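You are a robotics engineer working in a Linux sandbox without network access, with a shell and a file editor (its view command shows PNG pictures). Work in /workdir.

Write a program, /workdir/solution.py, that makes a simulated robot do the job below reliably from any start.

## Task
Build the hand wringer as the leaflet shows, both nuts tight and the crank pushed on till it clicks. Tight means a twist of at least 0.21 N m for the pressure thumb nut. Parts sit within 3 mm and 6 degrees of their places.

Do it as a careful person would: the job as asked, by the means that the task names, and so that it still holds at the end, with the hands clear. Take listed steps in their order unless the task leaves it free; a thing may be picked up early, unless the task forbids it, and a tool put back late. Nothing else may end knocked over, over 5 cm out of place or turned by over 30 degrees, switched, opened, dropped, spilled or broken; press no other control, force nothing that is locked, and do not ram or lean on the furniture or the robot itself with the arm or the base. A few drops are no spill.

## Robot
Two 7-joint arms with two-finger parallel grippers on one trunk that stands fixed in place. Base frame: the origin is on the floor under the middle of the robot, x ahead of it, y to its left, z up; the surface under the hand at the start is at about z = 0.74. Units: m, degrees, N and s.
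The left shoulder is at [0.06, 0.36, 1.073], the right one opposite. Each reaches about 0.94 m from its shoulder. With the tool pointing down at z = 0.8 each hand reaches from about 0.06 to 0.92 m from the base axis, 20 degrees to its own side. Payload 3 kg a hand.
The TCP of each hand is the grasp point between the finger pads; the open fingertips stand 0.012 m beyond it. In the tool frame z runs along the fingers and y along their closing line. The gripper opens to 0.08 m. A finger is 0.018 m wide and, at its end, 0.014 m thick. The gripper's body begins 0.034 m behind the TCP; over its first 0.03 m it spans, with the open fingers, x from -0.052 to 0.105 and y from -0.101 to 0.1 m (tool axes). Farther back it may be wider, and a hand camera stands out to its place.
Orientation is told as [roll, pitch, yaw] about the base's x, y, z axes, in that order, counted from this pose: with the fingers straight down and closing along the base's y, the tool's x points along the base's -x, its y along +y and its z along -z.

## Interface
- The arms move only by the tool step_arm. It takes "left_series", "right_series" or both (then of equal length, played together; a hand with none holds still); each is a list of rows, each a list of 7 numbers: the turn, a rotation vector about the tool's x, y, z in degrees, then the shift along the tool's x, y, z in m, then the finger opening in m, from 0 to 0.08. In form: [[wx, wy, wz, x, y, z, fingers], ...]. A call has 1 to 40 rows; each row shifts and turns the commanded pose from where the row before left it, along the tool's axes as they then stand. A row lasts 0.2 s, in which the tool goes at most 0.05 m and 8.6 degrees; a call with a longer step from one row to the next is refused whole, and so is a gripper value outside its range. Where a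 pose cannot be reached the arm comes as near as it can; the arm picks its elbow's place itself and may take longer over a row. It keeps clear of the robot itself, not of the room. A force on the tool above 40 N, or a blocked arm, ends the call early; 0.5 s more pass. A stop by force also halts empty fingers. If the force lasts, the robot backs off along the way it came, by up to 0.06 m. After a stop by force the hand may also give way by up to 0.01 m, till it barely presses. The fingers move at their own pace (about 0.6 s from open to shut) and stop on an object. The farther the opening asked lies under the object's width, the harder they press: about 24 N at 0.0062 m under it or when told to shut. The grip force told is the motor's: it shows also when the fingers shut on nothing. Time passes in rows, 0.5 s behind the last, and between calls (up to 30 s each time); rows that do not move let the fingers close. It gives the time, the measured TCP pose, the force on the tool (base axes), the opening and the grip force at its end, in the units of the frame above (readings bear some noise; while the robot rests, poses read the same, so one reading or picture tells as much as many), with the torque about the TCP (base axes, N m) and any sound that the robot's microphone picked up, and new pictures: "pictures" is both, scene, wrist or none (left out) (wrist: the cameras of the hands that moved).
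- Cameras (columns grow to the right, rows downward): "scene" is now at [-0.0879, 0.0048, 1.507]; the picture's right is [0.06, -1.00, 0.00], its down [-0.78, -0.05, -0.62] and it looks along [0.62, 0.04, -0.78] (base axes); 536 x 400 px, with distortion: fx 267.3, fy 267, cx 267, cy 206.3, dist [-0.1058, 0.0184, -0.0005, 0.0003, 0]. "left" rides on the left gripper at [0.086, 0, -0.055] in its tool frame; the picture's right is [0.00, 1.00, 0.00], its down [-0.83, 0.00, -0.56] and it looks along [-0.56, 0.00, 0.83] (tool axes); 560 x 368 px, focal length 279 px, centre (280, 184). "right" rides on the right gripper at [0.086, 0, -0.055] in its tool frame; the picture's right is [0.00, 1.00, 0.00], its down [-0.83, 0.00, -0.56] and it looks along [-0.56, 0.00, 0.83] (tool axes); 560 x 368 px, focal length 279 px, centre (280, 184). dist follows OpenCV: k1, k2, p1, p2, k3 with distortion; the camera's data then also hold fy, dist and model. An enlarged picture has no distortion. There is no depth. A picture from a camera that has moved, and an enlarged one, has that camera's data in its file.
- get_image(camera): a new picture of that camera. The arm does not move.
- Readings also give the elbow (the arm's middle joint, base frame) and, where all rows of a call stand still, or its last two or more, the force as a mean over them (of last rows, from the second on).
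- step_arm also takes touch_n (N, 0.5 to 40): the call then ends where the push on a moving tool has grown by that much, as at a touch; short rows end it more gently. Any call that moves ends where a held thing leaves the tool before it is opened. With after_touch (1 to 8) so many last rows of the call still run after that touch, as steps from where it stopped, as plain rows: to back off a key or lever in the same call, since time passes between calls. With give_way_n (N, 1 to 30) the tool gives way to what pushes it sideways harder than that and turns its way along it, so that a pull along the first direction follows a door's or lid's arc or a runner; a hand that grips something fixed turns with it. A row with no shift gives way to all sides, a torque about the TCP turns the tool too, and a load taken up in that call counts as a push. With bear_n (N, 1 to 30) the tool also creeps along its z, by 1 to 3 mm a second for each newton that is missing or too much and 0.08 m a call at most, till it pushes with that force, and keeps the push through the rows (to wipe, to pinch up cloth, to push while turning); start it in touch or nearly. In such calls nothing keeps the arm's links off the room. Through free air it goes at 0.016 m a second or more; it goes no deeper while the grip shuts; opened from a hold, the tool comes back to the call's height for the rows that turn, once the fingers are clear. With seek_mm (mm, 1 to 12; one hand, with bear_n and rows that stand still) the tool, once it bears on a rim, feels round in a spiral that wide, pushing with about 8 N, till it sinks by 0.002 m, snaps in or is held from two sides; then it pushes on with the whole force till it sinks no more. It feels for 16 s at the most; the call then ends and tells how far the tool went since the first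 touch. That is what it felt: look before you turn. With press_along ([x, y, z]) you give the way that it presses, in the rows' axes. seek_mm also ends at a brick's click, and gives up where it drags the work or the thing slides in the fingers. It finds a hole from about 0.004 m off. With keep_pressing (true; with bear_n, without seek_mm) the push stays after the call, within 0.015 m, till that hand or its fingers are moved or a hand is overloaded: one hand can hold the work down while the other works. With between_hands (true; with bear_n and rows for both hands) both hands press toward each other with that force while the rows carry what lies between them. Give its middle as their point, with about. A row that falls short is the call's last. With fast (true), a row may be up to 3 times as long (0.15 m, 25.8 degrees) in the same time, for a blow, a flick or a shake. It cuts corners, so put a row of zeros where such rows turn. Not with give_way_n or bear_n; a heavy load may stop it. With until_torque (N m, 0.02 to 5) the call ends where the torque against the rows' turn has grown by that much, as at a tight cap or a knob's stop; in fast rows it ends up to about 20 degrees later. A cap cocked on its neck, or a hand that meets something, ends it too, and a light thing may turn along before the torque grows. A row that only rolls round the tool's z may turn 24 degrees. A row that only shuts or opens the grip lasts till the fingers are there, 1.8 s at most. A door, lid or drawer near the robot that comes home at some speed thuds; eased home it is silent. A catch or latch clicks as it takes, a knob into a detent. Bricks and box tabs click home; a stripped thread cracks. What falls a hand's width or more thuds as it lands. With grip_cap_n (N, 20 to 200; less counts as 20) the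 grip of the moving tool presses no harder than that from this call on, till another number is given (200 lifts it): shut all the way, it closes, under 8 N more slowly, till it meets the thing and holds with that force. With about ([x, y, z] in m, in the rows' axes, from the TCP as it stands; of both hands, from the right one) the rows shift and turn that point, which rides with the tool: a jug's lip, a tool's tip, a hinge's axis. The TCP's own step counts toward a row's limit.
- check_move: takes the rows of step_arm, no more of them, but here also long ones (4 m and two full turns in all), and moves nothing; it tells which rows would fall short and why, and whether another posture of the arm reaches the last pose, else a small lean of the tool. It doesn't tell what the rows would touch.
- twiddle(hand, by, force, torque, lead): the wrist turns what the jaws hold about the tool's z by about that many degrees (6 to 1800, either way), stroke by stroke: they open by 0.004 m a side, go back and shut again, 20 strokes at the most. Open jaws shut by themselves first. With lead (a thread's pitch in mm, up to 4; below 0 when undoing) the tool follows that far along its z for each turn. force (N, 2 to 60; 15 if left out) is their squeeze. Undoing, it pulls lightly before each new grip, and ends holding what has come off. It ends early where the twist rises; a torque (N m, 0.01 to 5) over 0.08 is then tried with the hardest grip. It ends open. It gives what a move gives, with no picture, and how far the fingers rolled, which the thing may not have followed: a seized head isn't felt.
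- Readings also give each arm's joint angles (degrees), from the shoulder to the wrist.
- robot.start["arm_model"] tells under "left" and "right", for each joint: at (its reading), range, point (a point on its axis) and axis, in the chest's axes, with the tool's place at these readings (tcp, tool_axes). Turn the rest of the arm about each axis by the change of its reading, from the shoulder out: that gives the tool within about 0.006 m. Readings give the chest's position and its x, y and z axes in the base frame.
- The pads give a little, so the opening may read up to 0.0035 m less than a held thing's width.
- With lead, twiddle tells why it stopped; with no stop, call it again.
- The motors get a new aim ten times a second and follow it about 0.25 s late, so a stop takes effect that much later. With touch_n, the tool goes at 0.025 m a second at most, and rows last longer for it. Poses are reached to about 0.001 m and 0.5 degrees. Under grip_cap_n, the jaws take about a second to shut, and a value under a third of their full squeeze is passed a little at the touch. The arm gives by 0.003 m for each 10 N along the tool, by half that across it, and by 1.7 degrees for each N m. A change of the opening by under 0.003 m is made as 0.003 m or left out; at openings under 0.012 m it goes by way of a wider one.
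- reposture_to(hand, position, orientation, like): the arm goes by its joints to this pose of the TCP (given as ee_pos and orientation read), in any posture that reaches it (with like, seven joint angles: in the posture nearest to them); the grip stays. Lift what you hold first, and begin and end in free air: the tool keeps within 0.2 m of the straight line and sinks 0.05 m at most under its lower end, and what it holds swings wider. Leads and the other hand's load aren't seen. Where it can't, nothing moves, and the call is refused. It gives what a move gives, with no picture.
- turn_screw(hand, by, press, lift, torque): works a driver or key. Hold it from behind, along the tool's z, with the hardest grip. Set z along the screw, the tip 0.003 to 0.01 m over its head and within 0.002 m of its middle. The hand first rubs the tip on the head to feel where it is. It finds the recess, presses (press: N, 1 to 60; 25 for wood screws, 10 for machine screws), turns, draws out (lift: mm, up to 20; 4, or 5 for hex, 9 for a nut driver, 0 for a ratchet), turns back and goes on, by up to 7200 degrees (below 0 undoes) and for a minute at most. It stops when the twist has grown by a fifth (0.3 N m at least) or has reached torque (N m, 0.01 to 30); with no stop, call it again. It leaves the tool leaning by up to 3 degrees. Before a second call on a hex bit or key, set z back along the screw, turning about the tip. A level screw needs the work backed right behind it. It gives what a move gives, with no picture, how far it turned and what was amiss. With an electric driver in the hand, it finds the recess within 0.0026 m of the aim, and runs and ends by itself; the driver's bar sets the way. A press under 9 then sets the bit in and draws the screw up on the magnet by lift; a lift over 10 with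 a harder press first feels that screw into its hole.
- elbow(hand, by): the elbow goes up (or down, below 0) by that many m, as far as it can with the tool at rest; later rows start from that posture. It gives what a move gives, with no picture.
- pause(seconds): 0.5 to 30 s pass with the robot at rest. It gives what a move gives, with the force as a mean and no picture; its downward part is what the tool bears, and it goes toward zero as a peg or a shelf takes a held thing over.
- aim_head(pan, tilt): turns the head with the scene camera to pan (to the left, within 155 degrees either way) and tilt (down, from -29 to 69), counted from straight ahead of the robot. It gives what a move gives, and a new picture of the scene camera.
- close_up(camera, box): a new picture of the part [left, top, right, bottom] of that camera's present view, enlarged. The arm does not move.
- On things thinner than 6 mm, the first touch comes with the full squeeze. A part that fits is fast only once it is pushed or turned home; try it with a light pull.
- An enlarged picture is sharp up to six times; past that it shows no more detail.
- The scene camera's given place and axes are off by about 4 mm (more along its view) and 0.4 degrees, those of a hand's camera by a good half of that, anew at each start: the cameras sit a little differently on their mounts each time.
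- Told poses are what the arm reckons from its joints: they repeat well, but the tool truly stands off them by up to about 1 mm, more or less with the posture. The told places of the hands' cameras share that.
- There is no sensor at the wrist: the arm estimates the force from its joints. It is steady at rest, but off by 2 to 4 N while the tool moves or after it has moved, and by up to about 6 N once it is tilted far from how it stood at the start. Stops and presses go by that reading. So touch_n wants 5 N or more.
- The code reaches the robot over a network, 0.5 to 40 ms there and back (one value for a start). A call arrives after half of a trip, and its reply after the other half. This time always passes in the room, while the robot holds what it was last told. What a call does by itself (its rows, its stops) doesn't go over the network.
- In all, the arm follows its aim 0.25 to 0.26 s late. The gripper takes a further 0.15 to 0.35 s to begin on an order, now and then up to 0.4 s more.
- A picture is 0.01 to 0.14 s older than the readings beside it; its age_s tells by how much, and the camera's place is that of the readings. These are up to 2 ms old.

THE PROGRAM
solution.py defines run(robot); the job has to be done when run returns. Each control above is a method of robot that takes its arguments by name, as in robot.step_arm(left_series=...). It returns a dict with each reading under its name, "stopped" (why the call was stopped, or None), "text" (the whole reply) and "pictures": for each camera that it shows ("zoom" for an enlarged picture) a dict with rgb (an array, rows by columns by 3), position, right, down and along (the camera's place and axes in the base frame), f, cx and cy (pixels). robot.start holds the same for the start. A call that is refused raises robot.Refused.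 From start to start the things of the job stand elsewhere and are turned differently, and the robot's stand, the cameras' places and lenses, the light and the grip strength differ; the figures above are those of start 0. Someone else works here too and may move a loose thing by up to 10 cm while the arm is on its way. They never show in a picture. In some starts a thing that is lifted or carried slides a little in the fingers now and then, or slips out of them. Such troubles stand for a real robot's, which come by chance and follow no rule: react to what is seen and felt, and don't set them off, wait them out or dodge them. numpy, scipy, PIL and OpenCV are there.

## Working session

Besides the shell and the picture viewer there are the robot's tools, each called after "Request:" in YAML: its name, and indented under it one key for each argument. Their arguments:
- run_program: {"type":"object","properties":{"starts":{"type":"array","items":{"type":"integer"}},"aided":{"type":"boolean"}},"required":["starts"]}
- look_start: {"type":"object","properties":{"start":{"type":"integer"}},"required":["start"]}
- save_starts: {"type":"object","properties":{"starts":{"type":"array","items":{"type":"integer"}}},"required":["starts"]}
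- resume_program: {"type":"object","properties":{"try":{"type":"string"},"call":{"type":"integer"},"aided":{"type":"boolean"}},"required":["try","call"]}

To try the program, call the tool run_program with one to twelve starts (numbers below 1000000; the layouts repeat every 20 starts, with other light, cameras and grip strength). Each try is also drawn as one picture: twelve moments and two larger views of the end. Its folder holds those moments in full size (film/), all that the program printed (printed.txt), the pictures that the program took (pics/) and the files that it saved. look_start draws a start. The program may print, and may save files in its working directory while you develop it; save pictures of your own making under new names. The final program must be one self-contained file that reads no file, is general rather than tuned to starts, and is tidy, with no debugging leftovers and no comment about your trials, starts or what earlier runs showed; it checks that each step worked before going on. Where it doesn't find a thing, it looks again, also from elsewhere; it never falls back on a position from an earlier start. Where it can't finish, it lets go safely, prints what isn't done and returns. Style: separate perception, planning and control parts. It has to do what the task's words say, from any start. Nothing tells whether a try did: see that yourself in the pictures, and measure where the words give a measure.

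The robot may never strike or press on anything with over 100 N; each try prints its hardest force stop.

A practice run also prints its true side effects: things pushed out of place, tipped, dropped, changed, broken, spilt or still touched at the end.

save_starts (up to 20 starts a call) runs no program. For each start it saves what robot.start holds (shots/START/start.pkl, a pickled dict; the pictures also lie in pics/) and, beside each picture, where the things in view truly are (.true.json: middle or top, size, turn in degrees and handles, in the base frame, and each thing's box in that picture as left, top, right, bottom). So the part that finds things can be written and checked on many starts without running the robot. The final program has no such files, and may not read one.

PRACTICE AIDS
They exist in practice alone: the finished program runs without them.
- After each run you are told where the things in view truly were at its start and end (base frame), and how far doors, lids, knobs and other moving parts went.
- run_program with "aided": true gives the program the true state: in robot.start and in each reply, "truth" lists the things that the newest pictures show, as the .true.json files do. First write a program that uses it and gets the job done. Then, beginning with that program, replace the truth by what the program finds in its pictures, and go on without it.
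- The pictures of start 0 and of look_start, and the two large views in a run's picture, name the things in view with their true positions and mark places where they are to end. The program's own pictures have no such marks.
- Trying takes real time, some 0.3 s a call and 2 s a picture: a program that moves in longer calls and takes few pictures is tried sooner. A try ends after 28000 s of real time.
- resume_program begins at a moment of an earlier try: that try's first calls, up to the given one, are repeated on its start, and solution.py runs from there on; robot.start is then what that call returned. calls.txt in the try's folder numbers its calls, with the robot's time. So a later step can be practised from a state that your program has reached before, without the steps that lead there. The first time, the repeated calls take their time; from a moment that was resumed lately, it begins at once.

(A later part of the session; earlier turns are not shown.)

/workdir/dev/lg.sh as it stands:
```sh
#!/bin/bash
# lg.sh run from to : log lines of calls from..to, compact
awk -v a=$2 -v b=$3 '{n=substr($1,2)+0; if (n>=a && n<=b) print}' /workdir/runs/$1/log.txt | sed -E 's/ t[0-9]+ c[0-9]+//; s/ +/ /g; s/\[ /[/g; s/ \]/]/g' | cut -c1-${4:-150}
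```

```bash
cd /workdir; cat src/40_planning.py
```

```text
# ---------------------------------------------------------------- planning

HANDS = ("left", "right")
SIDE = {"left": 1, "right": -1}
DOWN = np.diag([-1.0, 1.0, -1.0, 1.0])
CAMERA = at_mm(86, 0, -55) @ turn(Y, -34.2) @ turn(Z, 90)
ARM_REACH, FLANGE, WRIST_OFFSET, WRIST_SPAN = 0.719, 0.207, 0.088, 152
SHOULDER, WRIST_RADIUS = np.array([0.06, 0.36, 0]), 0.06
WIDE_OPEN, NUT_OPENING = 0.08, 0.045
MIN_CLEARANCE = 3 * MM
THIN_WALL = 3 * MM
RELAY_COST = 12


def tool_pose(position, yaw, pitch=0.0):
    return shift(position) @ turn(Z, yaw) @ turn(Y, pitch) @ DOWN


PARKED = {hand: tool_pose([0.3, 0.58 * side, 1.08], 0) for hand, side in SIDE.items()}


def wrist_centre(hand, tool):
    """Where the wrist's housing stands out from the tool's axis, toward the shoulder."""
    axis = tool[:3, 2]
    flange = tool[:3, 3] - FLANGE * axis
    home = (SHOULDER * [1, SIDE[hand], 1] - flange) * [1, 1, 0]
    return flange + WRIST_OFFSET * unit(home - (home @ axis) * axis)


def other_hand(hand):
    return HANDS[1 - HANDS.index(hand)]


def viewing_pose(eye, yaw, slant):
    """The tool pose with its camera at the eye, looking toward yaw, slanted from straight down."""
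    return moved_to(tool_pose(eye, yaw, 34.2 - slant) @ CAMERA, eye) @ inverse(CAMERA)


def backed_off(tool, length):
    """The tool drawn back as nearly straight up as the fingers allow."""
    return shift(length * unit(Z - tool[2, 1] * tool[:3, 1])) @ tool


def righted(tool):
    """The tool rolled about its grasp point until it closes level."""
    return turned(tool, unit(np.cross(Z, tool[:3, 1])), np.degrees(np.arcsin(tool[2, 1])))


def lean_of(tools):
    return np.degrees(np.arccos(np.clip(-tools[..., 2, 2], -1, 1)))


class Reach:
    """What one arm can reach, and smooth ways between its poses."""

    def __init__(self, hand, chest):
        self.side = SIDE[hand]
        self.shoulder = np.asarray(chest) + SHOULDER * [1, self.side, 1]

    def slack(self, tools):
        """How far the arm is from being stretched."""
        axis = tools[..., :3, 2]
        home = self.shoulder - tools[..., :3, 3] + FLANGE * axis
        aside = home - np.sum(home * axis, -1, keepdims=True) * axis
        return ARM_REACH - np.linalg.norm(home - WRIST_OFFSET * unit(aside), axis=-1)

    def yaw(self, tools):
        """The tool's yaw within the wrist's range, and its offset from mid range."""
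        across, axis = tools[..., :3, 0], tools[..., :3, 2]
        middle = heading(tools[..., :3, 3] - FLANGE * axis - self.shoulder) - 45 * self.side
        offset = (heading(-across - axis * across[..., 2:] / (1 - axis[..., 2:])) - middle + 180) % 360 - 180
        return middle + offset, offset

    def wrist(self, tool):
        """The tool's yaw and its lean as a rotation vector in degrees."""
        yaw = self.yaw(tool)[0]
        return yaw, apply(turn(Z, -yaw), unit(np.cross(-Z, tool[:3, 2])) * lean_of(tool))

    def strain(self, tools):
        """A cost that grows toward the arm's limits and is infinite beyond them."""
        slack, offset = self.slack(tools), np.abs(self.yaw(tools)[1])
        stretched, folded = np.maximum(0, 1 - slack / 0.05), np.maximum(0, slack - 0.42) / 0.05
        cost = (offset / 130) ** 4 + 2 * stretched ** 2 + folded + 0.5 * (ARM_REACH - slack)
        return np.where((slack > 2 * MM) & (offset < WRIST_SPAN), cost, np.inf)

    def line(self, start, goal, pace=1.0):
        """Poses for the rows of a straight move, which sets out and arrives gently."""
        (yaw, lean), (end_yaw, end_lean) = self.wrist(start), self.wrist(goal)
        swing = np.hypot(end_yaw - yaw, np.linalg.norm(end_lean - lean))
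        length = max(distance(start, goal) / 0.045, swing / 7.6) / pace
        strides = np.r_[0.6, np.ones(int(np.ceil(max(0.0, length - 1.5)))), 0.6, 0.3] if length > 0.3 else np.ones(1)
        return [shift(start[:3, 3] + share * (goal[:3, 3] - start[:3, 3])) @ turn(Z, yaw + share * (end_yaw - yaw))
                @ turn(lean + share * (end_lean - lean), 1) @ DOWN for share in np.cumsum(strides) / strides.sum()]


class Obstacles:
    """Points on everything that the hand has to keep clear of, and the table."""

    HAND_POINTS = np.vstack([solid.surface(0.1) for solid in HAND_BODY])

    def __init__(self, things, boards, bumps=()):
        self.bumps = bumps
        tops = [board.surface(6 * MM) for board in boards]
        self.points = np.vstack([thing.points() for thing in things] + [p[p[:, 2] > TABLE_Z + 8 * MM] for p in tops]
                                + [np.empty((0, 3))])
        self.tree = cKDTree(self.points)

    def clearance(self, hand, tool, opening):
        """The least gap round the hand and its wrist; the fingertips may come closer than the rest."""
        if sum(distance(tool, bump) < 0.015 and angle(tool, bump) < 18 for bump in self.bumps) > 1:
            return 0.0
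        local, wrist = apply(inverse(tool), self.points), wrist_centre(hand, tool)
        local = local[(np.abs(local[:, 0]) < 0.135) & (np.abs(local[:, 1]) < 0.125) & (local[:, 2] < 0.03)]
        gaps = [apply(tool, self.HAND_POINTS)[:, 2].min() - TABLE_Z, 0.02,
                min(self.tree.query(wrist)[0], wrist[2] - TABLE_Z) - WRIST_RADIUS]
        gaps += [solid.gap(local).min(initial=1) for solid in HAND_BODY]
        local = local[np.abs(local[:, 0]) < 0.03]
        for solid in fingers(opening):
            tip = solid.placed(tool)
            above = tip.pose[2, 3] - np.abs(tip.pose[2, :3]) @ tip.half - TABLE_Z
            gaps += [solid.gap(local).min(initial=1) + 2.5 * MM, above + 2.5 * MM]
        return min(gaps)

    def top_along(self, start, goal, radius):
        """The height of the tallest thing near the line between two places."""
        way, offsets = (goal - start)[:2], self.points[:, :2] - start[:2]
        share = np.clip(offsets @ way / (way @ way + 1e-12), 0, 1)
        return self.points[np.linalg.norm(offsets - share[:, None] * way, axis=1) < radius, 2].max(initial=TABLE_Z)

    def detour(self, start, goal, load=None):
        """Corners of a way up, over everything and down; load is the held thing's points in the tool frame."""
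        carried = [self.HAND_POINTS, fingers(WIDE_OPEN)[0].surface(1)] + ([] if load is None else [load])
        depth = max(-(points @ pose[2, :3]).min() for points in carried for pose in (start, goal))
        level = self.top_along(start[:3, 3], goal[:3, 3], 0.145) + depth + 0.025
        return [raised(pose, level - pose[2, 3]) for pose in (start, goal) if pose[2, 3] < level - MM] + [goal]


def obstacles_in(scene, *ignored):
    return Obstacles(scene.besides(*ignored), scene.ground.boards if scene.ground else [], scene.bumps)


@dataclass(eq=False)
class Grasp:
    """The tool's pose in the frame of the thing, and the width between the pads; a makeshift only moves it about."""
    pose: np.ndarray
    width: float
    cost: float = 0.0
    makeshift: bool = False


def grasp_pose(closing, approach, lean):
    pose = np.eye(4)
    pose[:3, :3] = np.c_[np.cross(closing, approach), closing, approach]
    return pose @ turn(Y, lean)


def all_round_grasps(half, closings):
    """Grasps of a small box from every side, the pads 12 mm or a little less over it."""
    result = []
    for closing, cost in closings:
        for lean, back in itertools.product(range(0, 360, 5), (0, 2.5, 5)):
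            pose = grasp_pose(closing, X if closing[2] else -Z, lean)
            rim = np.min(half / (np.abs(pose[:3, 2]) + 1e-9))
            result.append(Grasp(pose @ shift(-Z * (rim + back * MM)), 2 * abs(closing @ half), cost + 0.025 * back ** 2))
    return result


def lengthwise_grasps(width, height, variants, shallower):
    """Grasps across a long part: variants are leans (camera up) with offsets toward the camera."""
    return [Grasp(at_mm(-side * offset, 0, height + back) @ grasp_pose(side * Y, -Z, lean), width * MM,
                  0.1 * rank + back / 2)
            for side in (-1, 1) for rank, (lean, offset) in enumerate(variants) for back in shallower]


def make_grasps():
    closings = [(side * axis, cost) for axis, cost in ((X, 0), (Y, 0.5), (Z, 0.5)) for side in (-1, 1)]
    grasps = {shape: all_round_grasps(shape.solids[0].half, closings) for shape in BLOCKS}
    grasps[NUT] = all_round_grasps(np.array([12, 14.5, 7]) * MM, [(Y, 0)])
    grasps[TRAY] = lengthwise_grasps(56, 10.5, ((15, -8), (20, -2)), (0, 3))
    grasps[TRAY] += [Grasp(at_mm(0, wall, 11) @ grasp_pose(side * Y, -Z, 0), THIN_WALL, 3, True)
                     for wall, side in grid((-26.5, 26.5), (-1, 1))]
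    grasps[BAR] = lengthwise_grasps(54, 9.5, ((20, 15), (10, 20)), (0, 3))
    grasps[DRIVE_ROLLER] = grasps[TOP_ROLLER] = lengthwise_grasps(36, 2, ((20, -4), (15, -8)), (0, 3, 6))
    grasps[CRANK] = [Grasp(turn(X, flip) @ at_mm(-8, 0, 5.5) @ grasp_pose(side * Y, -Z, lean), 21 * MM, cost)
                     for flip in (0, 180) for side, lean, cost in ((-1, -20, 0), (-1, -25, 0.1), (1, 45, 1))]
    for flip, side in grid((0, 180), (-1, 1)):
        grasps[CRANK] += [Grasp(turn(X, flip) @ at_mm(-8, 0, 5.5) @ grasp_pose(side * Y, -Z, lean), 21 * MM, 1, True)
                          for lean in (-40, -20, 0, 20, 40)]
        on_arm = at_mm(-26.6, -CRANK_THROW / 2) @ turn(X, flip) @ at_mm(z=4.5) @ grasp_pose(side * X, -Z, 0)
        grasps[CRANK].append(Grasp(on_arm, 5.8 * MM, 2, True))
    return grasps


GRASPS = make_grasps()
# The shut fingers with the edge of their tips on the back of the crank's hub.
POKES = [Grasp(HUB @ at_mm(-23.9) @ grasp_pose(side * Y, -Z, lean) @ at_mm(-9 * side, 0, -12), 0.0, cost)
         for side, lean, cost in ((-1, -30, 0), (-1, -22, 0.5), (-1, -40, 0.2), (1, 45, 1))]


@dataclass(eq=False)
class Stance:
    """A hand at a thing; crowding and opening are known once the room round it has been checked."""
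    hand: str
    grasp: Grasp
    tool: np.ndarray
    cost: float
    crowding: float = None
    opening: float = None

    @property
    def pose(self):
        return self.tool @ inverse(self.grasp.pose)


class Planner:
    """Chooses the hands and grasps that take a thing to its seat, by way of the table if need be."""

    def __init__(self, chest):
        self.reach = {hand: Reach(hand, chest) for hand in HANDS}

    def viewpoints(self, thing, cover, obstacles, hands, slant, like=None):
        """Yields hands and tool poses for a clear look at the whole thing, best first."""
        points = thinned(thing.points(), 60)
        middle, options = (points.min(0) + points.max(0)) / 2, []
        for yaw, more_slant, farther in itertools.product(range(-180, 180, 20), (0, -15, 15), (0, 0.07)):
            sight = apply(turn(Z, yaw) @ turn(Y, -slant - more_slant), -Z)
            eye = middle - (max(0.19, 1.2 * thing.shape.size) + farther) * sight
            tool = viewing_pose(eye, yaw, slant + more_slant)
            strains = {hand: self.reach[hand].strain(tool) for hand in hands}
            if min(strains.values()) < np.inf:
                local = apply(inverse(tool @ CAMERA), points)
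                seen = np.all(np.abs(local[:, :2]) < local[:, 2:] * [0.92, 0.6], 1)
                for solid in (*cover, *(finger.placed(tool) for finger in fingers(WIDE_OPEN))):
                    seen &= ~solid.hides(points, eye)
                cost = 8 * (1 - seen.mean()) + abs(more_slant) / 30 + 6 * farther
                cost += 2 * abs(tool[:3, 0] @ thing.pose[:3, 0]) * (thing.fixed and thing.shape.size > 0.1 and thing.shape is not BED)
                cost += 0 if like is None else angle(tool, like) / 120
                options += [(cost + strain, hand, tool) for hand, strain in strains.items() if strain < np.inf]
        for _, hand, tool in sorted(options, key=lambda option: option[0]):
            if obstacles.clearance(hand, tool, WIDE_OPEN) > 0.018:
                yield hand, tool

    def stances(self, shape, poses, max_lean, grasps=None):
        """The hands and grasps that reach the thing in these poses, cheapest first."""
        grasps = grasps or GRASPS[shape]
        tools = np.reshape(poses, (-1, 1, 4, 4)) @ np.array([grasp.pose for grasp in grasps])
        lowest = tools[..., 2, 3] + np.min(tools[..., 2, ::2] @ HAND_PROFILE.T, -1)
        handy = (lean_of(tools) < max_lean + 0.1) & (np.abs(tools[..., 2, 1]) < 0.5) & (lowest > TABLE_Z + MIN_CLEARANCE)
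        options = [(grasps[index], tool, 8 * tool[2, 1] ** 2) for index, tool in zip(np.nonzero(handy)[1], tools[handy])]
        options += [(grasp, righted(tool), 0.5 + 2 * cost) for grasp, tool, cost in options if cost > 0.05]
        tools = np.reshape([tool for _, tool, _ in options], (-1, 4, 4))
        hovers = tools.copy()
        hovers[:, 2, 3] = TABLE_Z + 0.2
        result = []
        for hand, reach in self.reach.items():
            strains = np.maximum(reach.strain(tools), reach.strain(hovers)) + lean_of(tools) / 30
            result += [Stance(hand, grasp, tool, strain + cost + grasp.cost)
                       for (grasp, tool, cost), strain in zip(options, strains) if strain < np.inf]
        return sorted(result, key=lambda stance: stance.cost)

    def picks(self, shape, pose, max_lean, grasps=None):
        return self.stances(shape, [pose] if shape.axis is None else shape.equivalents(pose), max_lean, grasps)

    @staticmethod
    def crowding(stance, obstacles, height=0.0):
        """The cost of a tight fit round the hand, held that much higher; infinite if it does not fit."""
        if stance.crowding is None:
            tool, stance.crowding = raised(stance.tool, height), np.inf
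            for spare, cost in ((0.007, 1), (0.012, 0.3), (0.02, 0)):
                opening = min(stance.grasp.width + spare, WIDE_OPEN)
                gap = min(obstacles.clearance(stance.hand, backed_off(tool, back), opening) for back in (0, 0.015))
                cost += 2 * max(0.0, 1 - gap / 0.01) ** 2
                if gap < MIN_CLEARANCE or cost > stance.crowding:
                    break
                stance.crowding, stance.opening = cost, opening
        return stance.crowding

    @staticmethod
    def release_height(seat, stance, obstacles):
        """How far above its seat a block is let go, for the hand to keep clear of the rods."""
        def fits(height):
            gap = obstacles.clearance(stance.hand, raised(stance.tool, height), stance.grasp.width + 0.01)
            return gap > MIN_CLEARANCE + MM

        heights = steps(0, seat.catch, 3 * MM)[::-1] if seat.shape in BLOCKS else [0.0]
        return min(itertools.takewhile(fits, heights), default=heights[0])

    def insertions(self, seat, bed):
        grasps = [grasp for grasp in GRASPS[seat.shape] if not grasp.makeshift]
        return self.stances(seat.shape, seat.poses(standing(bed)), {NUT: 0, CRANK: 50}.get(seat.shape, 30), grasps)

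    def pairs(self, picks, ends, obstacles, end_height=lambda end: 0.0):
        """Yields a pick with a way of setting the thing down in the same grasp, roughly cheapest first."""
        ways = {}
        for end in ends:
            ways.setdefault((end.hand, end.grasp), []).append(end)
        queue = [(pick.cost + end.cost, order, False, pick, end) for order, (pick, end) in
                 enumerate((pick, end) for pick in picks for end in ways.get((pick.hand, pick.grasp), []))]
        heapq.heapify(queue)
        while queue:
            cost, order, checked, pick, end = heapq.heappop(queue)
            if checked:
                yield cost, pick, end
            elif self.crowding(pick, obstacles) < np.inf:
                if end.crowding is None:
                    self.crowding(end, obstacles, end_height(end))
                if end.crowding < np.inf:
                    heapq.heappush(queue, (cost + pick.crowding + end.crowding, order, True, pick, end))

    def to_seat(self, pose, seat, bed, obstacles, insertions=None):
        """Yields the ways to take the thing from that pose straight to its seat."""
        insertions = insertions or self.insertions(seat, bed)
        grasps = list(dict.fromkeys(end.grasp for end in insertions))
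        picks = self.picks(seat.shape, pose, 50, grasps) if grasps else []
        return self.pairs(picks, insertions, obstacles, lambda end: self.release_height(seat, end, obstacles))

    @staticmethod
    def free_spots(ground, obstacles, near, count):
        """Open places on the table and the boards, the roomiest and nearest first."""
        spots = grid(np.arange(0.3, 0.9, 0.015), np.arange(-0.6, 0.6, 0.015))
        low, tall = (cKDTree(obstacles.points[obstacles.points[:, 2] > TABLE_Z + height, :2]) for height in (0.01, 0.06))
        room = np.minimum(ground.room(spots), low.query(spots)[0])
        merit = np.minimum(room, 0.07) + 0.25 * np.minimum(tall.query(spots)[0], 0.15)
        merit -= 0.08 * np.linalg.norm(spots - near[:2], axis=1)
        chosen = []
        for spot in spots[room > 0.03][np.argsort(-merit[room > 0.03])]:
            if len(chosen) < count and all(np.linalg.norm(spot - other) > 0.05 for other in chosen):
                chosen.append(spot)
        return chosen

    @staticmethod
    def lodgings(shape, rest, spot, ground, obstacles):
        """The poses in which the shape has room to lie at the spot."""
        poses = [shape.resting(rest, yaw, *spot, ground.level(spot)) for r, yaw in shape.attitudes if r is rest][::2]
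        outlines = [apply(pose, thinned(shape.points, 200)) for pose in poses]
        return [pose for pose, points in zip(poses, outlines)
                if ground.room(points).min() > 0.006 and obstacles.tree.query(points)[0].min() > 0.01]

    def free_picks(self, shape, pose, obstacles):
        """Yields the best pick with room round it for each hand and grasp."""
        served = set()
        for pick in self.picks(shape, pose, 62):
            if (pick.hand, pick.grasp) not in served and self.crowding(pick, obstacles) < np.inf:
                served.add((pick.hand, pick.grasp))
                yield pick

    def relays(self, shape, picks, spots, ground, obstacles, useful=lambda pose: True):
        """Yields ways to lay the thing down at one of the spots, in a pose that the test finds useful."""
        grasps = list(dict.fromkeys(pick.grasp for pick in picks))
        for rest, spot in itertools.product(shape.rests, spots if picks else []):
            ways = []
            for pose in filter(useful, self.lodgings(shape, rest, spot, ground, obstacles)):
                ends = self.stances(shape, shape.equivalents(pose), 62, grasps)
                ways += itertools.islice(self.pairs(picks, ends, obstacles), 1)
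            yield from sorted(ways, key=lambda way: way[0])[:3]

    def to_open(self, thing, picks, ground, obstacles):
        """Yields ways to lay the thing down elsewhere, the same way up if that can be done."""
        spots = [spot for spot in self.free_spots(ground, obstacles, thing.pose[:3, 3], 12)
                 if np.linalg.norm(spot - thing.pose[:2, 3]) > 0.05]
        return self.relays(thing.shape, picks, spots, ground, obstacles)

    def by_table(self, thing, seat, bed, ground, obstacles):
        """Yields ways to lay the thing down again: ready for its seat, else nearer to that, else in the open."""
        shape, insertions = thing.shape, self.insertions(seat, bed)
        tumbles = shape.tumbles(thing.pose)
        picks = list(self.free_picks(shape, thing.pose, obstacles)) if insertions else []
        spots = self.free_spots(ground, obstacles, (thing.pose[:3, 3] + bed[:3, 3] + [0.45, 0, 0]) / 3, 30)

        def ready(pose):
            return any(self.to_seat(pose, seat, bed, obstacles, insertions))

        def better(pose):
            return shape.tumbles(pose) < tumbles or ready(pose)

        def promising(way):
            pose = way[2].pose
            return any(self.relays(shape, self.picks(shape, pose, 62), [pose[:2, 3]], ground, obstacles, better))

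        if tumbles < 2 or shape is CRANK:
            yield from self.relays(shape, picks, spots[:12 if shape.size < 0.1 else None], ground, obstacles, ready)
        yield from self.relays(shape, picks, spots[:12], ground, obstacles, lambda pose: shape.tumbles(pose) < tumbles)
        yield from filter(promising, self.relays(shape, picks, spots[:6], ground, obstacles))
        yield from self.to_open(thing, picks, ground, obstacles)

    def blocker(self, thing, scene):
        """The loose neighbour that leaves the fingers no room at the thing, or None."""
        if any(self.free_picks(thing.shape, thing.pose, obstacles_in(scene, thing))):
            return None
        tree = cKDTree(thing.points())
        gaps = {other: tree.query(other.points())[0].min() for other in scene.besides(thing) if not other.fixed}
        return min((other for other in gaps if gaps[other] < 0.06), key=gaps.get, default=None)

    def at_nut(self, pose, obstacles):
        """Upright stances over a nut that leave the hand room to turn both ways, best first."""
        options = []
        for (hand, reach), yaw in itertools.product(self.reach.items(), range(0, 360, 15)):
            sweep = np.array([tool_pose(pose[:3, 3] + 9 * MM * Z, yaw + swing) for swing in range(-60, 61, 30)])
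            gap = min(obstacles.clearance(hand, raised(tool, 0.02), WIDE_OPEN) for tool in sweep)
            options.append((reach.strain(sweep).max() + 200 * (0.02 - gap), hand, sweep[2]))
        return [(hand, tool) for cost, hand, tool in sorted(options, key=lambda option: option[0]) if cost < np.inf]

    def at_hub(self, seat, bed, obstacles):
        """The stances in which the shut fingers can push the crank home, best first."""
        stances = self.stances(CRANK, seat.poses(standing(bed))[:1], 50, POKES)
        return [stance for stance in stances if self.crowding(stance, obstacles) < np.inf]

    def assign(self, seats, things, scene):
        """Which thing to take to which seat next, with the pick that it would need."""
        ways = {(seat, thing): next(self.to_seat(thing.pose, seat, scene.bed.pose, obstacles_in(scene, thing)), None)
                for seat in seats for thing in things}
        costs = {pair: (way[0] if way else RELAY_COST) - pair[1].quality for pair, way in ways.items()}
        matchings = [list(zip(*orders)) for orders in
                     itertools.product(itertools.permutations(seats), itertools.permutations(things))]
        pair = min(min(matchings, key=lambda pairs: sum(map(costs.get, pairs))), key=costs.get)
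        return *pair, ways[pair] and ways[pair][1]

    def crank_end(self, seats, scene):
        """The bed's pose, turned so that the crank and its roller are easiest to fit."""
        def effort(bed):
            total, built = 0.0, [thing for thing in scene.things if thing.shape is LEAFLET] + [Thing(BED, bed)]
            for seat in seats:
                if seat.shape in (DRIVE_ROLLER, CRANK):
                    obstacles = Obstacles(built, scene.ground.boards)
                    ends = [end.cost + self.crowding(end, obstacles) for end in self.insertions(seat, bed)[:12]]
                    ways = [next(self.to_seat(thing.pose, seat, bed, obstacles), None) for thing in scene.loose(seat.shape)]
                    total += min([way[0] for way in ways if way] + [RELAY_COST + min(ends, default=np.inf)])
                built.append(Thing(seat.shape, bed @ seat.pose))
            return total

        return min((scene.bed.pose @ twin for twin in BED.twins), key=effort)
```

```bash
cd /workdir; dev/lg.sh 023_start57 180 470 150 | grep -v -E "find_bed|held|wrist|grip force"
```

```text
[180] k049 confirm lowbl s=0.86 n=196 [0.55 0.08 0.22 -0.17 -1.02 0.01]
[181] creep free [0.17 0.38 0.18 0.17 -0.13 0.15] F [-0.1 2.7 2.5] w 0.0741
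[182] creep free [0.67 -0.78 -0.52 0.17 -0.13 -0.35] F [0.3 2.6 2.1] w 0.0741
[186] k050 measure_hold lowbl s=0.87 n=202 [-0.06 0.01 -0.7 -0.07 1.18 -0.11]
[189] k051 measure_hold lowbl s=0.93 n=201 [0.29 -0.03 -0.2 -0.24 0.92 -0.23]
[192] k053 measure_hold lowbl s=0.91 n=200 [0.34 -0. -0.2 0.05 0.86 -0.06]
[194] creep free [0.65 -0.05 -0.65 0.16 0.07 0.07] F [1.2 2.3 1.2] w 0.0536
[194] feed lowbl True to 108.0 at 107.3 off [-0.64 0.1 0.01 -0.16 -0.06 0.07]
[195] creep TOUCH [0.1 0.57 5.24 -0.09 0.09 0.05] F [-0.9 0.7 1.] w 0.0536
[196] creep free [-0.2 -0.2 5.12 0.02 -0.3 -0.] F [-1.4 -1.2 9.6] w 0.0536
[196] feed lowbl True to 33.0 at 38.2 off [-0.57 -0.27 -0.02 -0.08 0.14 0.12]
[203] k056 SEATED lowbl end -1 s=0.78 [-0. -0.3 38.42 -0.08 -0.11 -0.16]
[209] k058 SEATED lowbl end -1 s=0.84 [0.43 0.24 37.93 -0.19 0.02 0.43]
[214] k060 SEATED lowbl end -1 s=0.84 [0.49 -0.12 38.96 -0.13 0.06 0.06]
[214] TROUBLE in advance : the lower bearing block does not sit in its place
[214] recover None
[222] k061 recognise lowbl -> lowbl q=0.86 [661.72 2.79 816.4] d [0.33 0.2 -0.14 0.04 -0.65 0.05] LEAN
[223] WAY advance right pick [0.65 0. 0.83] yaw 5 lean 31 open 0.074 w 0.054 cost 2.1 end [0.65 0. 0.8] yaw 5 lean 30 open 0.074 cost 2.0
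[227] k062 confirm lowbl s=0.81 n=212 [0.52 0.1 0.33 -0.23 -0.46 0.03]
[228] creep free [0.22 0.43 -0.01 0.24 -0.15 0.28] F [0. 0.5 2.] w 0.0738
[229] creep free [0.32 -0.45 -0.41 -0.28 -0.1 -0.23] F [0.8 2.5 1.8] w 0.0738
[233] k063 measure_hold lowbl s=0.86 n=203 [0.05 -0.01 -0.63 -0.22 1.25 0.13]
[237] k064 measure_hold lowbl s=0.92 n=202 [0.34 -0.03 -0.27 0.06 1.12 -0.12]
[240] k066 measure_hold lowbl s=0.92 n=202 [0.38 0.02 -0.2 0.02 1.02 0.07]
[242] creep free [-0.02 -0.13 1.08 0.02 -0.61 0.08] F [0.6 2.1 1.4] w 0.0536
[242] feed lowbl True to 108.0 at 109.2 off [0.03 0.13 -0.11 0.03 0.61 0.08]
[243] creep TOUCH [-0.2 -0.42 21.99 0.05 0.41 -0.15] F [5.4 1.9 -0.6] w 0.0536
[244] creep free [-0.1 0.22 5.02 0. -0. 0.1] F [2.3 0.5 8.5] w 0.0536
[244] feed lowbl True to 33.0 at 38.0 off [0.35 0.33 -0.04 -0.05 0.21 0.03]
[251] k069 SEATED lowbl end -1 s=0.74 [-0.11 0.25 38.26 -0.16 0.5 -0.19]
[257] k071 SEATED lowbl end -1 s=0.82 [0.67 0.4 38.54 -0.2 0.01 0.31]
[262] k073 SEATED lowbl end -1 s=0.82 [0.28 0.24 39.54 -0.3 0.09 -0.08]
[262] TROUBLE in advance : the lower bearing block does not sit in its place
[262] recover None
[270] k074 recognise lowbl -> lowbl q=0.85 [661.91 2.3 816.32] d [-0.13 0.01 -0.85 -0.01 -0.19 0.2] LEAN
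[271] WAY advance right pick [0.65 0. 0.83] yaw 5 lean 31 open 0.074 w 0.054 cost 2.1 end [0.65 0. 0.8] yaw 5 lean 30 open 0.074 cost 2.0
[275] k075 confirm lowbl s=0.82 n=207 [0.41 -0.21 0.38 -0.05 -0.55 0.09]
[276] creep free [-0.12 0.07 0.16 0.12 0.18 -0.1] F [0.5 1.8 1.8] w 0.0738
[277] creep free [0.08 0.21 -0.74 -0.26 -0.35 -0.16] F [-0.1 1.7 0.3] w 0.0738
[281] k076 measure_hold lowbl s=0.88 n=202 [0.23 0.04 -0.58 -0.2 0.93 0.27]
[285] k077 measure_hold lowbl s=0.94 n=201 [0.32 -0.04 -0.16 -0.14 0.78 -0.06]
[288] k079 measure_hold lowbl s=0.93 n=201 [0.28 0.01 -0.14 -0.03 0.81 -0.06]
[290] creep free [0.06 0.28 -0.87 0.11 0.18 0.07] F [2.7 1.1 0.4] w 0.0536
[290] feed lowbl True to 108.0 at 107.1 off [-0.09 -0.27 0.03 -0.13 -0.16 0.07]
[291] creep TOUCH [-0.29 -0.6 4.9 -0.01 0.1 0.] F [-0.2 1.8 0.9] w 0.0536
[292] creep free [0. 0.01 4.88 0.01 -0.1 -0.1] F [0.7 0.5 9.7] w 0.0536
[292] feed lowbl True to 33.0 at 37.9 off [0.26 0.3 0.03 -0.13 -0.16 -0.03]
[299] k082 SEATED lowbl end -1 s=0.73 [-0.1 0.23 37.71 -0.06 -0.42 -0.32]
[305] k084 SEATED lowbl end -1 s=0.83 [0.67 0.36 38.51 -0.24 0.05 0.27]
[310] k086 SEATED lowbl end -1 s=0.82 [0.28 0.22 39.51 -0.37 0.1 -0.19]
[310] TROUBLE in advance : the lower bearing block does not sit in its place
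[310] recover None
[318] k087 recognise lowbl -> lowbl q=0.88 [661.75 2.33 816.6] d [0.04 -0.13 -0.31 0.25 -1.14 0.32] LEAN
[319] WAY advance right pick [0.65 0. 0.83] yaw 5 lean 31 open 0.074 w 0.054 cost 1.9 end [0.65 0. 0.79] yaw 5 lean 30 open 0.074 cost 1.9
[323] k088 confirm lowbl s=0.81 n=211 [0.57 -0.14 0.28 -0.15 -0.55 0.1]
[324] creep free [0.29 -0.14 -0.39 -0.1 -0.22 0.07] F [0.4 0.8 1.3] w 0.0738
[325] creep free [-0.11 -0.31 -0.19 -0.1 -0.22 0.07] F [0.2 1.2 2.3] w 0.0738
[329] k089 measure_hold lowbl s=0.88 n=202 [0.17 -0.1 -0.2 -0.62 0.56 0.12]
[332] k090 measure_hold lowbl s=0.93 n=200 [0.21 0.07 -0.25 0.36 0.44 -0.19]
[335] k092 measure_hold lowbl s=0.89 n=201 [0.17 -0.06 -0. -0.38 0.5 0.07]
[337] creep TOUCH [0.08 -0.59 5.32 0.29 -0.45 0.2] F [0.1 2.2 2.] w 0.0536
[338] creep free [-0.1 0.1 5.4 -0.18 0.08 -0.] F [1.2 1.3 9.1] w 0.0536
[338] feed lowbl True to 108.0 at 113.4 off [0.06 0.49 -0.06 -0.07 0.38 0.19]
[339] creep TOUCH [-0.14 -0.25 6.08 0.25 0.12 0.25] F [0. 4.3 -0.7] w 0.0536
[340] creep free [0.2 0. 5.87 0.2 -0.28 -0.1] F [-2.4 2. 9.] w 0.0536
[340] feed lowbl True to 33.0 at 38.9 off [0.02 0.75 -0.09 -0.51 0.58 0.35]
[347] k095 SEATED lowbl end -1 s=0.85 [-0.15 0.3 38.41 -0.12 0.52 -0.29]
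[353] k097 SEATED lowbl end -1 s=0.83 [0.23 0.19 38.69 -0.3 -0.07 0.14]
[358] k099 SEATED lowbl end -1 s=0.79 [-0.06 0.44 38.22 -0.63 1.13 -0.56]
[358] TROUBLE in advance : the lower bearing block does not sit in its place
[358] recover None
[366] k100 recognise lowbl -> lowbl q=0.82 [662.37 2.48 816.41] d [-0.09 0.07 -1.13 -0.73 0.61 0.07] LEAN
[367] WAY advance right pick [0.65 0. 0.83] yaw 4 lean 30 open 0.074 w 0.054 cost 2.1 end [0.65 0. 0.8] yaw 5 lean 30 open 0.074 cost 2.0
[371] k101 confirm lowbl s=0.84 n=206 [0.25 -0.29 0.28 0.04 -0.48 0.88]
[372] creep free [0.08 0.09 -0. 0.09 0.06 -0.16] F [0.6 1.2 0.8] w 0.0738
[373] creep free [0.58 -0.08 0.2 0.09 0.06 -0.16] F [0.4 2.1 1.1] w 0.0738
[377] k102 measure_hold lowbl s=0.88 n=204 [0.05 0.03 -0.61 -0.18 1.55 0.15]
[378] TROUBLE in advance : the lower bearing block left the fingers
[378] recover None
[403] k103 stock topba:1.23 rubbu:1.21 dritr:1.21 topbl:1.18 topbl:1.17 thunu:1.17 midbl:1.17 rubbu:1.15 thunu:1.12 midbl:1.11 crero:1.07 cracr:1.07 r
[425] k104 stock topbl:1.22 thunu:1.22 rubbu:1.20 topbl:1.19 thunu:1.19 rubbu:1.19 midbl:1.18 topba:1.16 midbl:1.15 dritr:1.12 crero:1.05 cracr:1.04 r
[447] k105 stock thunu:1.27 dritr:1.24 midbl:1.22 topba:1.21 topbl:1.20 rubbu:1.19 midbl:1.18 topbl:1.17 rubbu:1.12 cracr:1.08 thunu:1.05 crero:1.04 r
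[447] TROUBLE in advance : no lower bearing block was found
[447] recover None
```

```bash
cd /workdir; cat src/30_finding.py
```

```text
# ---------------------------------------------------------------- perception: finding things

SURE, PLAUSIBLE = 0.95, 0.6
CELL = 3 * MM
CHART_X, CHART_Y = np.arange(0.15, 1.1, CELL), np.arange(-0.75, 0.75, CELL)
CHART = grid(CHART_X, CHART_Y)


def disc(radius):
    return cv2.getStructuringElement(cv2.MORPH_ELLIPSE, (2 * radius + 1,) * 2)


def chart(view, layer, level):
    """A layer of the picture as seen from above, on a level plane."""
    pixels = view.project(np.c_[CHART, np.full(len(CHART), level)]).reshape(len(CHART_X), len(CHART_Y), 2)
    return cv2.remap(layer, np.clip(pixels, -10, 1e4).astype(np.float32), None, cv2.INTER_LINEAR)


class Ground:
    """The table's bare wood and the boards that lie on it."""

    def __init__(self, views):
        top = TABLE_Z + BOARD_THICKNESS
        wood, blue = (sum(chart(view, view.colour_map(colour), level) for view in views) for colour, level in
                      ((WOOD, TABLE_Z), (BLUE, top)))
        wood, blue = (cv2.morphologyEx(np.uint8(mask), cv2.MORPH_OPEN, disc(1))
                      for mask in ((wood > 0.6) & (blue < 0.6), (blue > 0.6) & (wood < 0.7)))
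        _, patches, sizes, _ = cv2.connectedComponentsWithStats(cv2.dilate(wood | blue, disc(2)))
        self.table = cv2.morphologyEx(np.uint8(patches == 1 + sizes[1:, -1].argmax()), cv2.MORPH_CLOSE, disc(20))
        self.bare = CELL * self.table * np.maximum(*(cv2.distanceTransform(m, cv2.DIST_L2, 3) for m in (wood, blue)))
        self.boards = []
        outlines = cv2.findContours(cv2.morphologyEx(blue, cv2.MORPH_CLOSE, disc(4)), cv2.RETR_EXTERNAL,
                                    cv2.CHAIN_APPROX_SIMPLE)[0]
        for outline in outlines:
            if cv2.contourArea(outline) * CELL ** 2 > 0.015:
                centre, size, yaw = cv2.minAreaRect(np.float32((outline[:, 0, ::-1] * CELL + CHART[0]) / MM))
                pose = at_mm(*centre) @ shift(Z * (top - BOARD_THICKNESS / 2)) @ turn(Z, yaw)
                self.boards.append(Solid(pose, np.r_[np.array(size) * MM + CELL, BOARD_THICKNESS] / 2))

    def levels(self, points, grown=0.0):
        flat = np.c_[points[:, :2], np.full(len(points), TABLE_Z + BOARD_THICKNESS / 2)]
        return TABLE_Z + BOARD_THICKNESS * np.any([board.gap(flat) < grown for board in self.boards], 0)

    def level(self, position):
        return float(np.max(self.levels(np.array([position]))))

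    def put_down(self, shape, pose, eye):
        """The pose slid along the line of sight until it touches the ground, and laid flat if it nearly is."""
        points, sight = apply(pose, shape.points), pose[:3, 3] - eye
        least, most = (np.min(points[:, 2] - self.levels(points, doubt)) - shape.stand for doubt in (4 * MM, -4 * MM))
        pose = shift(-np.clip(0, least, most) * sight / sight[2]) @ pose
        flat = levelled(shape, pose)
        return pose if flat is None else flat

    def block(self, spot):
        self.bare = np.minimum(self.bare, np.linalg.norm(CHART - spot, axis=1).reshape(self.bare.shape) - 0.03)

    def cells(self, points):
        return tuple(np.clip(np.round((points[:, :2] - CHART[0]) / CELL), 0, np.array(self.bare.shape) - 1).astype(int).T)

    def room(self, points):
        """How far round each point the table or a board is bare and level."""
        return self.bare[self.cells(points)]

    def carries(self, thing):
        return self.table[self.cells(thing.points())].mean() > 0.75


def colour_spots(view, shape, ground, known):
    """The places on the table that show the shape's colour and are not explained by known things."""
    middle = apply(shape.resting(np.eye(4), 0, 0, 0, TABLE_Z + BOARD_THICKNESS / 2), shape.solids[0].pose[:3, 3])
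    layer = view.colour_map(shape.colour) * ~view.silhouette(solids_of(known), 1)
    if shape.size < 0.1:
        layer = layer * (0.1 + view.detail)
    cells = np.max(shape.solids[0].half) / CELL
    amount = cv2.GaussianBlur(chart(view, layer, middle[2]) * ground.table, (0, 0), 0.4 * cells)
    peaks = (amount == cv2.dilate(amount, np.ones((int(1.2 * cells) | 1,) * 2, np.uint8))) & (amount > 0.03)
    return sorted(zip(amount[peaks], CHART[peaks.ravel()] - middle[:2]), key=lambda spot: -spot[0])


def colour_agreement(view, shape, pose):
    """How much of the silhouette has the shape's colour, less what is neither table nor board round about it."""
    def share(colour, points):
        pixels = view.project(points)
        column, row = np.round(pixels[view.shows(pixels)]).astype(int).T
        return view.colour_map(colour)[row, column].sum() / (view.clear[row, column].sum() + 1)

    inside, outside = colour_probes(view, shape, pose, 3 * MM)
    bare = min(1.0, (share(WOOD, outside) + share(BLUE, outside)) / 0.7)
    return share(shape.colour, inside) - 0.3 * share(shape.colour, outside) - 0.6 * (1 - bare)


def share_in_view(view, shape, pose, others=()):
    points = apply(pose, thinned(shape.points, 80))
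    seen = view.shows(view.project(points))
    for solid in others:
        seen &= ~solid.hides(points, view.eye)
    column, row = np.round(view.project(points[seen])).astype(int).T
    return view.clear[row, column].sum() / len(points)


def rated(view, shape, fit):
    """The fit as a thing, with a quality that counts edges, colour and the usual way of lying."""
    quality = fit.support + 0.3 * colour_agreement(view, shape, fit.pose) + 0.03 * (shape.tumbles(fit.pose) == 0)
    return Thing(shape, fit.pose, quality)


def cross_checked(views, thing, ground, others):
    """The thing fitted to all the pictures that show it, with its mean quality in them."""
    shape = thing.shape
    showing = [view for view in views if share_in_view(view, shape, thing.pose, others) > 0.7]
    if not showing:
        return replace(thing, quality=0.7 * thing.quality)
    leans = 1 if shape.size > 0.1 else 5
    pose = refine(showing, shape, thing.pose, stiffness((8, 8, 2), (leans, leans, 10)), 5 * MM).pose
    each = [max(rated(view, shape, refine([view], shape, start, stiffness(2, 1), 4 * MM)).quality
                for start in (pose, thing.pose)) for view in showing]
    return Thing(shape, ground.put_down(shape, pose, showing[0].eye), float(np.mean(each)))


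def match_at(view, shape, spot, window, level, leaning=False, others=()):
    """The best match of the shape lying within a window round the spot, or None."""
    tolerance = max(2.5 * MM, shape.size / 45)
    poses = [shape.resting(rest, yaw, *spot[:2], level) for rest, yaw in shape.attitudes]
    if leaning:
        poses += [turned(pose, axis, lean) for pose in poses for lean in (-15, 15)
                  for axis in pose[:3, :3].T if abs(axis[2]) < 0.5]
    shifts = grid(steps(-window, window, tolerance), steps(-window, window, tolerance), [0])
    hold = stiffness((8, 8, 5), (10, 10, 10)) if leaning else stiffness((8, 8, 1.5), (0.5, 0.5, 10))
    ranked = scan(view, shape, poses, shifts, tolerance, others=others)[:10 if leaning else 4]
    fits = [refine([view], shape, pose, hold, 1.3 * tolerance, others=others) for _, pose in ranked]
    return max((rated(view, shape, fit) for fit in fits), key=lambda thing: thing.quality, default=None)


def match_on(ground, view, shape, spot, window, others=()):
    """As match_at; a small thing at a board's rim may also lie on the other level, or lean."""
    levels = {ground.level(spot[:2] + offset) for offset in grid((-0.025, 0.025), (-0.025, 0.025))}
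    thing = match_at(view, shape, spot, window, ground.level(spot), others=others)
    if thing and 0.5 < thing.quality < SURE + 0.1 and len(levels) > 1 and shape.size < 0.1:
        leaning = match_at(view, shape, thing.pose[:3, 3], 0.012, np.mean(list(levels)), True, others)
        return leaning if leaning and leaning.quality > thing.quality + 0.03 else thing
    return thing


def sightings(views, shape, count, ground, known):
    """Likely places of count things of the shape, each fitted to all the pictures that show it."""
    spots = sorted(((rank - amount, view, spot) for view in views
                    for rank, (amount, spot) in enumerate(colour_spots(view, shape, ground, known)[:count + 3])),
                   key=lambda entry: entry[0])
    found = []
    for _, view, spot in spots:
        sure = pick_out([thing for thing in found if thing.quality > SURE + 0.1 * (shape in BLOCKS)], {shape: count}, known)
        if len(sure) == count:
            break
        if any(np.linalg.norm(thing.pose[:2, 3] - spot) < 0.4 * shape.size for thing in sure):
            continue
        thing = match_on(ground, view, shape, spot, 0.012 + 0.17 * shape.size)
        if thing and thing.quality > PLAUSIBLE and ground.carries(thing):
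            found.append(cross_checked(views, thing, ground, solids_of(known)))
    return [thing for thing in found if ground.carries(thing)]


def take_stock(views, wanted, ground, known):
    """Candidates for the wanted things; those that are sure narrow the search for the next."""
    found = []
    for shape, count in wanted.items():
        sure = pick_out([t for t in found if t.quality > SURE + (0.1 if t.shape in BLOCKS else -0.1)], wanted, known)
        found += sightings(views, shape, count, ground, [*known, *sure])
    return found


def sinks_into(thing, solids):
    return any(np.mean(solid.gap(thing.points()) < MM) > 0.15 for solid in solids)


def overlap(thing, other):
    """Whether two things claim the same room."""
    return sinks_into(thing, other.solids()) or sinks_into(other, thing.solids())


def pick_out(candidates, wanted, known):
    """Of the candidates the best that keep clear of each other and of the known things, as many as wanted."""
    chosen = []
    for thing in sorted(candidates, key=lambda thing: -thing.quality):
        if (sum(t.shape is thing.shape for t in chosen) < wanted[thing.shape]
                and not any(overlap(thing, other) for other in (*known, *chosen))):
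            chosen.append(thing)
    return chosen


def find_leaflet(views):
    """The leaflet stands behind the work and faces the robot."""
    found = []
    for view in views:
        poses = [shift([0.85, 0, TABLE_Z]) @ turn(Z, yaw) for yaw in range(-40, 41, 4)]
        shifts = grid(steps(-0.3, 0.3, 0.012), steps(-0.4, 0.4, 0.012), [0])
        for _, pose in scan(view, LEAFLET, poses, shifts, 0.012)[:2]:
            found.append(rated(view, LEAFLET, refine(views, LEAFLET, pose, stiffness((20, 20, 1), (0.5, 0.5, 5)), 0.015)))
    return max(found, key=lambda thing: thing.quality, default=None)


def levelled(shape, pose):
    """The pose laid flat on the table or a board if it nearly is, else None."""
    upward = max((side * axis for axis in pose[:3, :3].T for side in (-1, 1)), key=lambda axis: axis[2])
    lean = np.degrees(np.arccos(min(1.0, upward[2])))
    flat = turned(pose, unit(np.cross(upward, Z)), lean)
    bottom = apply(flat, shape.points)[:, 2].min() - shape.stand
    drop = min((bottom - level for level in (TABLE_Z, TABLE_Z + BOARD_THICKNESS)), key=abs)
    return shift(-Z * drop) @ flat if abs(drop) < 3.5 * MM and lean < min(4, 0.25 / shape.size) else None


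def settled(view, thing, ground, others):
    """The thing fitted closely, resting on the ground unless the picture clearly shows otherwise."""
    shape = thing.shape
    leaning = stiffness(6, (0.1 if shape in ROLLERS else 8, 8, 8), thing.pose)
    free = refine([view], shape, thing.pose, leaning, 2.5 * MM, others=others)
    start = ground.put_down(shape, free.pose, view.eye)
    hold = leaning + stiffness((6, 6, 1.5), 90)
    if levelled(shape, start) is not None:
        hold = stiffness((6, 6, 0.5), (0.2, 0.2, 8))
    resting = refine([view], shape, start, hold, 2 * MM, others=others)
    points = apply(free.pose, shape.points)
    afloat = min([distance(start, free.pose)] + [abs(solid.gap(points).min()) for solid in others])
    doubt = np.clip(afloat / 0.05, 0.06, 0.25)
    return rated(view, shape, max(resting, replace(free, support=free.support - doubt), key=lambda fit: fit.support))


def recognise(view, thing, ground, others):
    """What a close picture shows where the thing is thought to be; blocks may have been mistaken for each other."""
    fit = track([view], thing.shape, thing.pose, (5, 5, 1), (1, 1, 4), others=others)
    found = [settled(view, replace(thing, pose=fit.pose), ground, others)]
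    for shape in BLOCKS if thing.shape in BLOCKS else [thing.shape]:
        if shape is thing.shape or max(t.quality for t in found) < SURE + 0.15:
            match = match_on(ground, view, shape, thing.pose[:3, 3], 0.018, others)
            found += [settled(view, match, ground, others)] if match and not sinks_into(match, others) else []
    return max(found, key=lambda candidate: candidate.quality + 0.05 * (candidate.shape is thing.shape))


class Scene:
    """What is known of the table and the things on it."""

    def __init__(self):
        self.things, self.ground, self.bed = [], None, None
        self.mistakes = []  # sightings that a closer look did not bear out
        self.bumps = []  # tool poses that the hand was stopped on its way to

    def loose(self, shape):
        return [thing for thing in self.things if thing.shape is shape and not thing.fixed]

    def besides(self, *things):
        return [thing for thing in self.things if thing not in things]

    def cover(self, thing, *ignored):
        """The solids of the other things that stand near enough to hide it."""
        return solids_of(other for other in self.besides(thing, *ignored) if other.shape is not LEAFLET
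                         and distance(other.pose, thing.pose) < 0.15 + (other.shape.size + thing.shape.size) / 2)

    def assembly(self):
        return [thing for thing in self.things if thing.fixed and thing.shape is not LEAFLET]

    def strays(self):
        """The loose things that lie on the bed or hang on its rods, the highest first."""
        found = [thing for thing in self.things if not thing.fixed
                 and np.all(np.abs(self.bed.solids()[0].local(thing.pose[:3, 3])[:2]) < BED.solids[0].half[:2])]
        return sorted(found, key=lambda thing: -thing.pose[2, 3])

    def fix(self, thing):
        """Counts the thing as built in; what was thought to lie in its room is forgotten."""
        thing.fixed = True
        self.things = [other for other in self.things if other.fixed or not overlap(other, thing)]

    def move_bed(self, pose):
        change = pose @ inverse(self.bed.pose)
        for thing in self.assembly():
            thing.pose = change @ thing.pose

    def find_workplace(self, views):
        """Finds the ground, the leaflet and the bed; returns whether the bed was seen."""
        self.ground, leaflet = Ground(views), find_leaflet(views)
        self.things = [replace(leaflet, fixed=True)] if leaflet and leaflet.quality > 0.4 else []
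        beds = [bed for bed in sightings(views, BED, 1, self.ground, self.things) if bed.quality > PLAUSIBLE]
        if beds:
            self.bed = replace(max(beds, key=lambda bed: bed.quality), fixed=True)
            self.things.append(self.bed)
        return bool(beds)

    def missing(self, things):
        counts = {shape: count - sum(thing.shape is shape for thing in things) for shape, count in KIT.items()}
        return {shape: count for shape, count in counts.items() if count > 0}

    def update(self, views):
        """Looks afresh for all that is loose; earlier sightings still count, but for less."""
        known = [thing for thing in self.things if thing.fixed]
        wanted = self.missing(known)
        found = take_stock(views, wanted, self.ground, known)
        for thing in found:
            thing.quality -= 0.2 * sum(mistake.shape is thing.shape and distance(mistake.pose, thing.pose) < 0.02
                                       for mistake in self.mistakes)
        found += [replace(thing, quality=0.88 * thing.quality) for thing in self.besides(*known) if thing.shape in wanted]
        self.things = known + pick_out([thing for thing in found if thing.quality > PLAUSIBLE], wanted, known)

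    def forget(self, thing):
        self.things = self.besides(thing)
```

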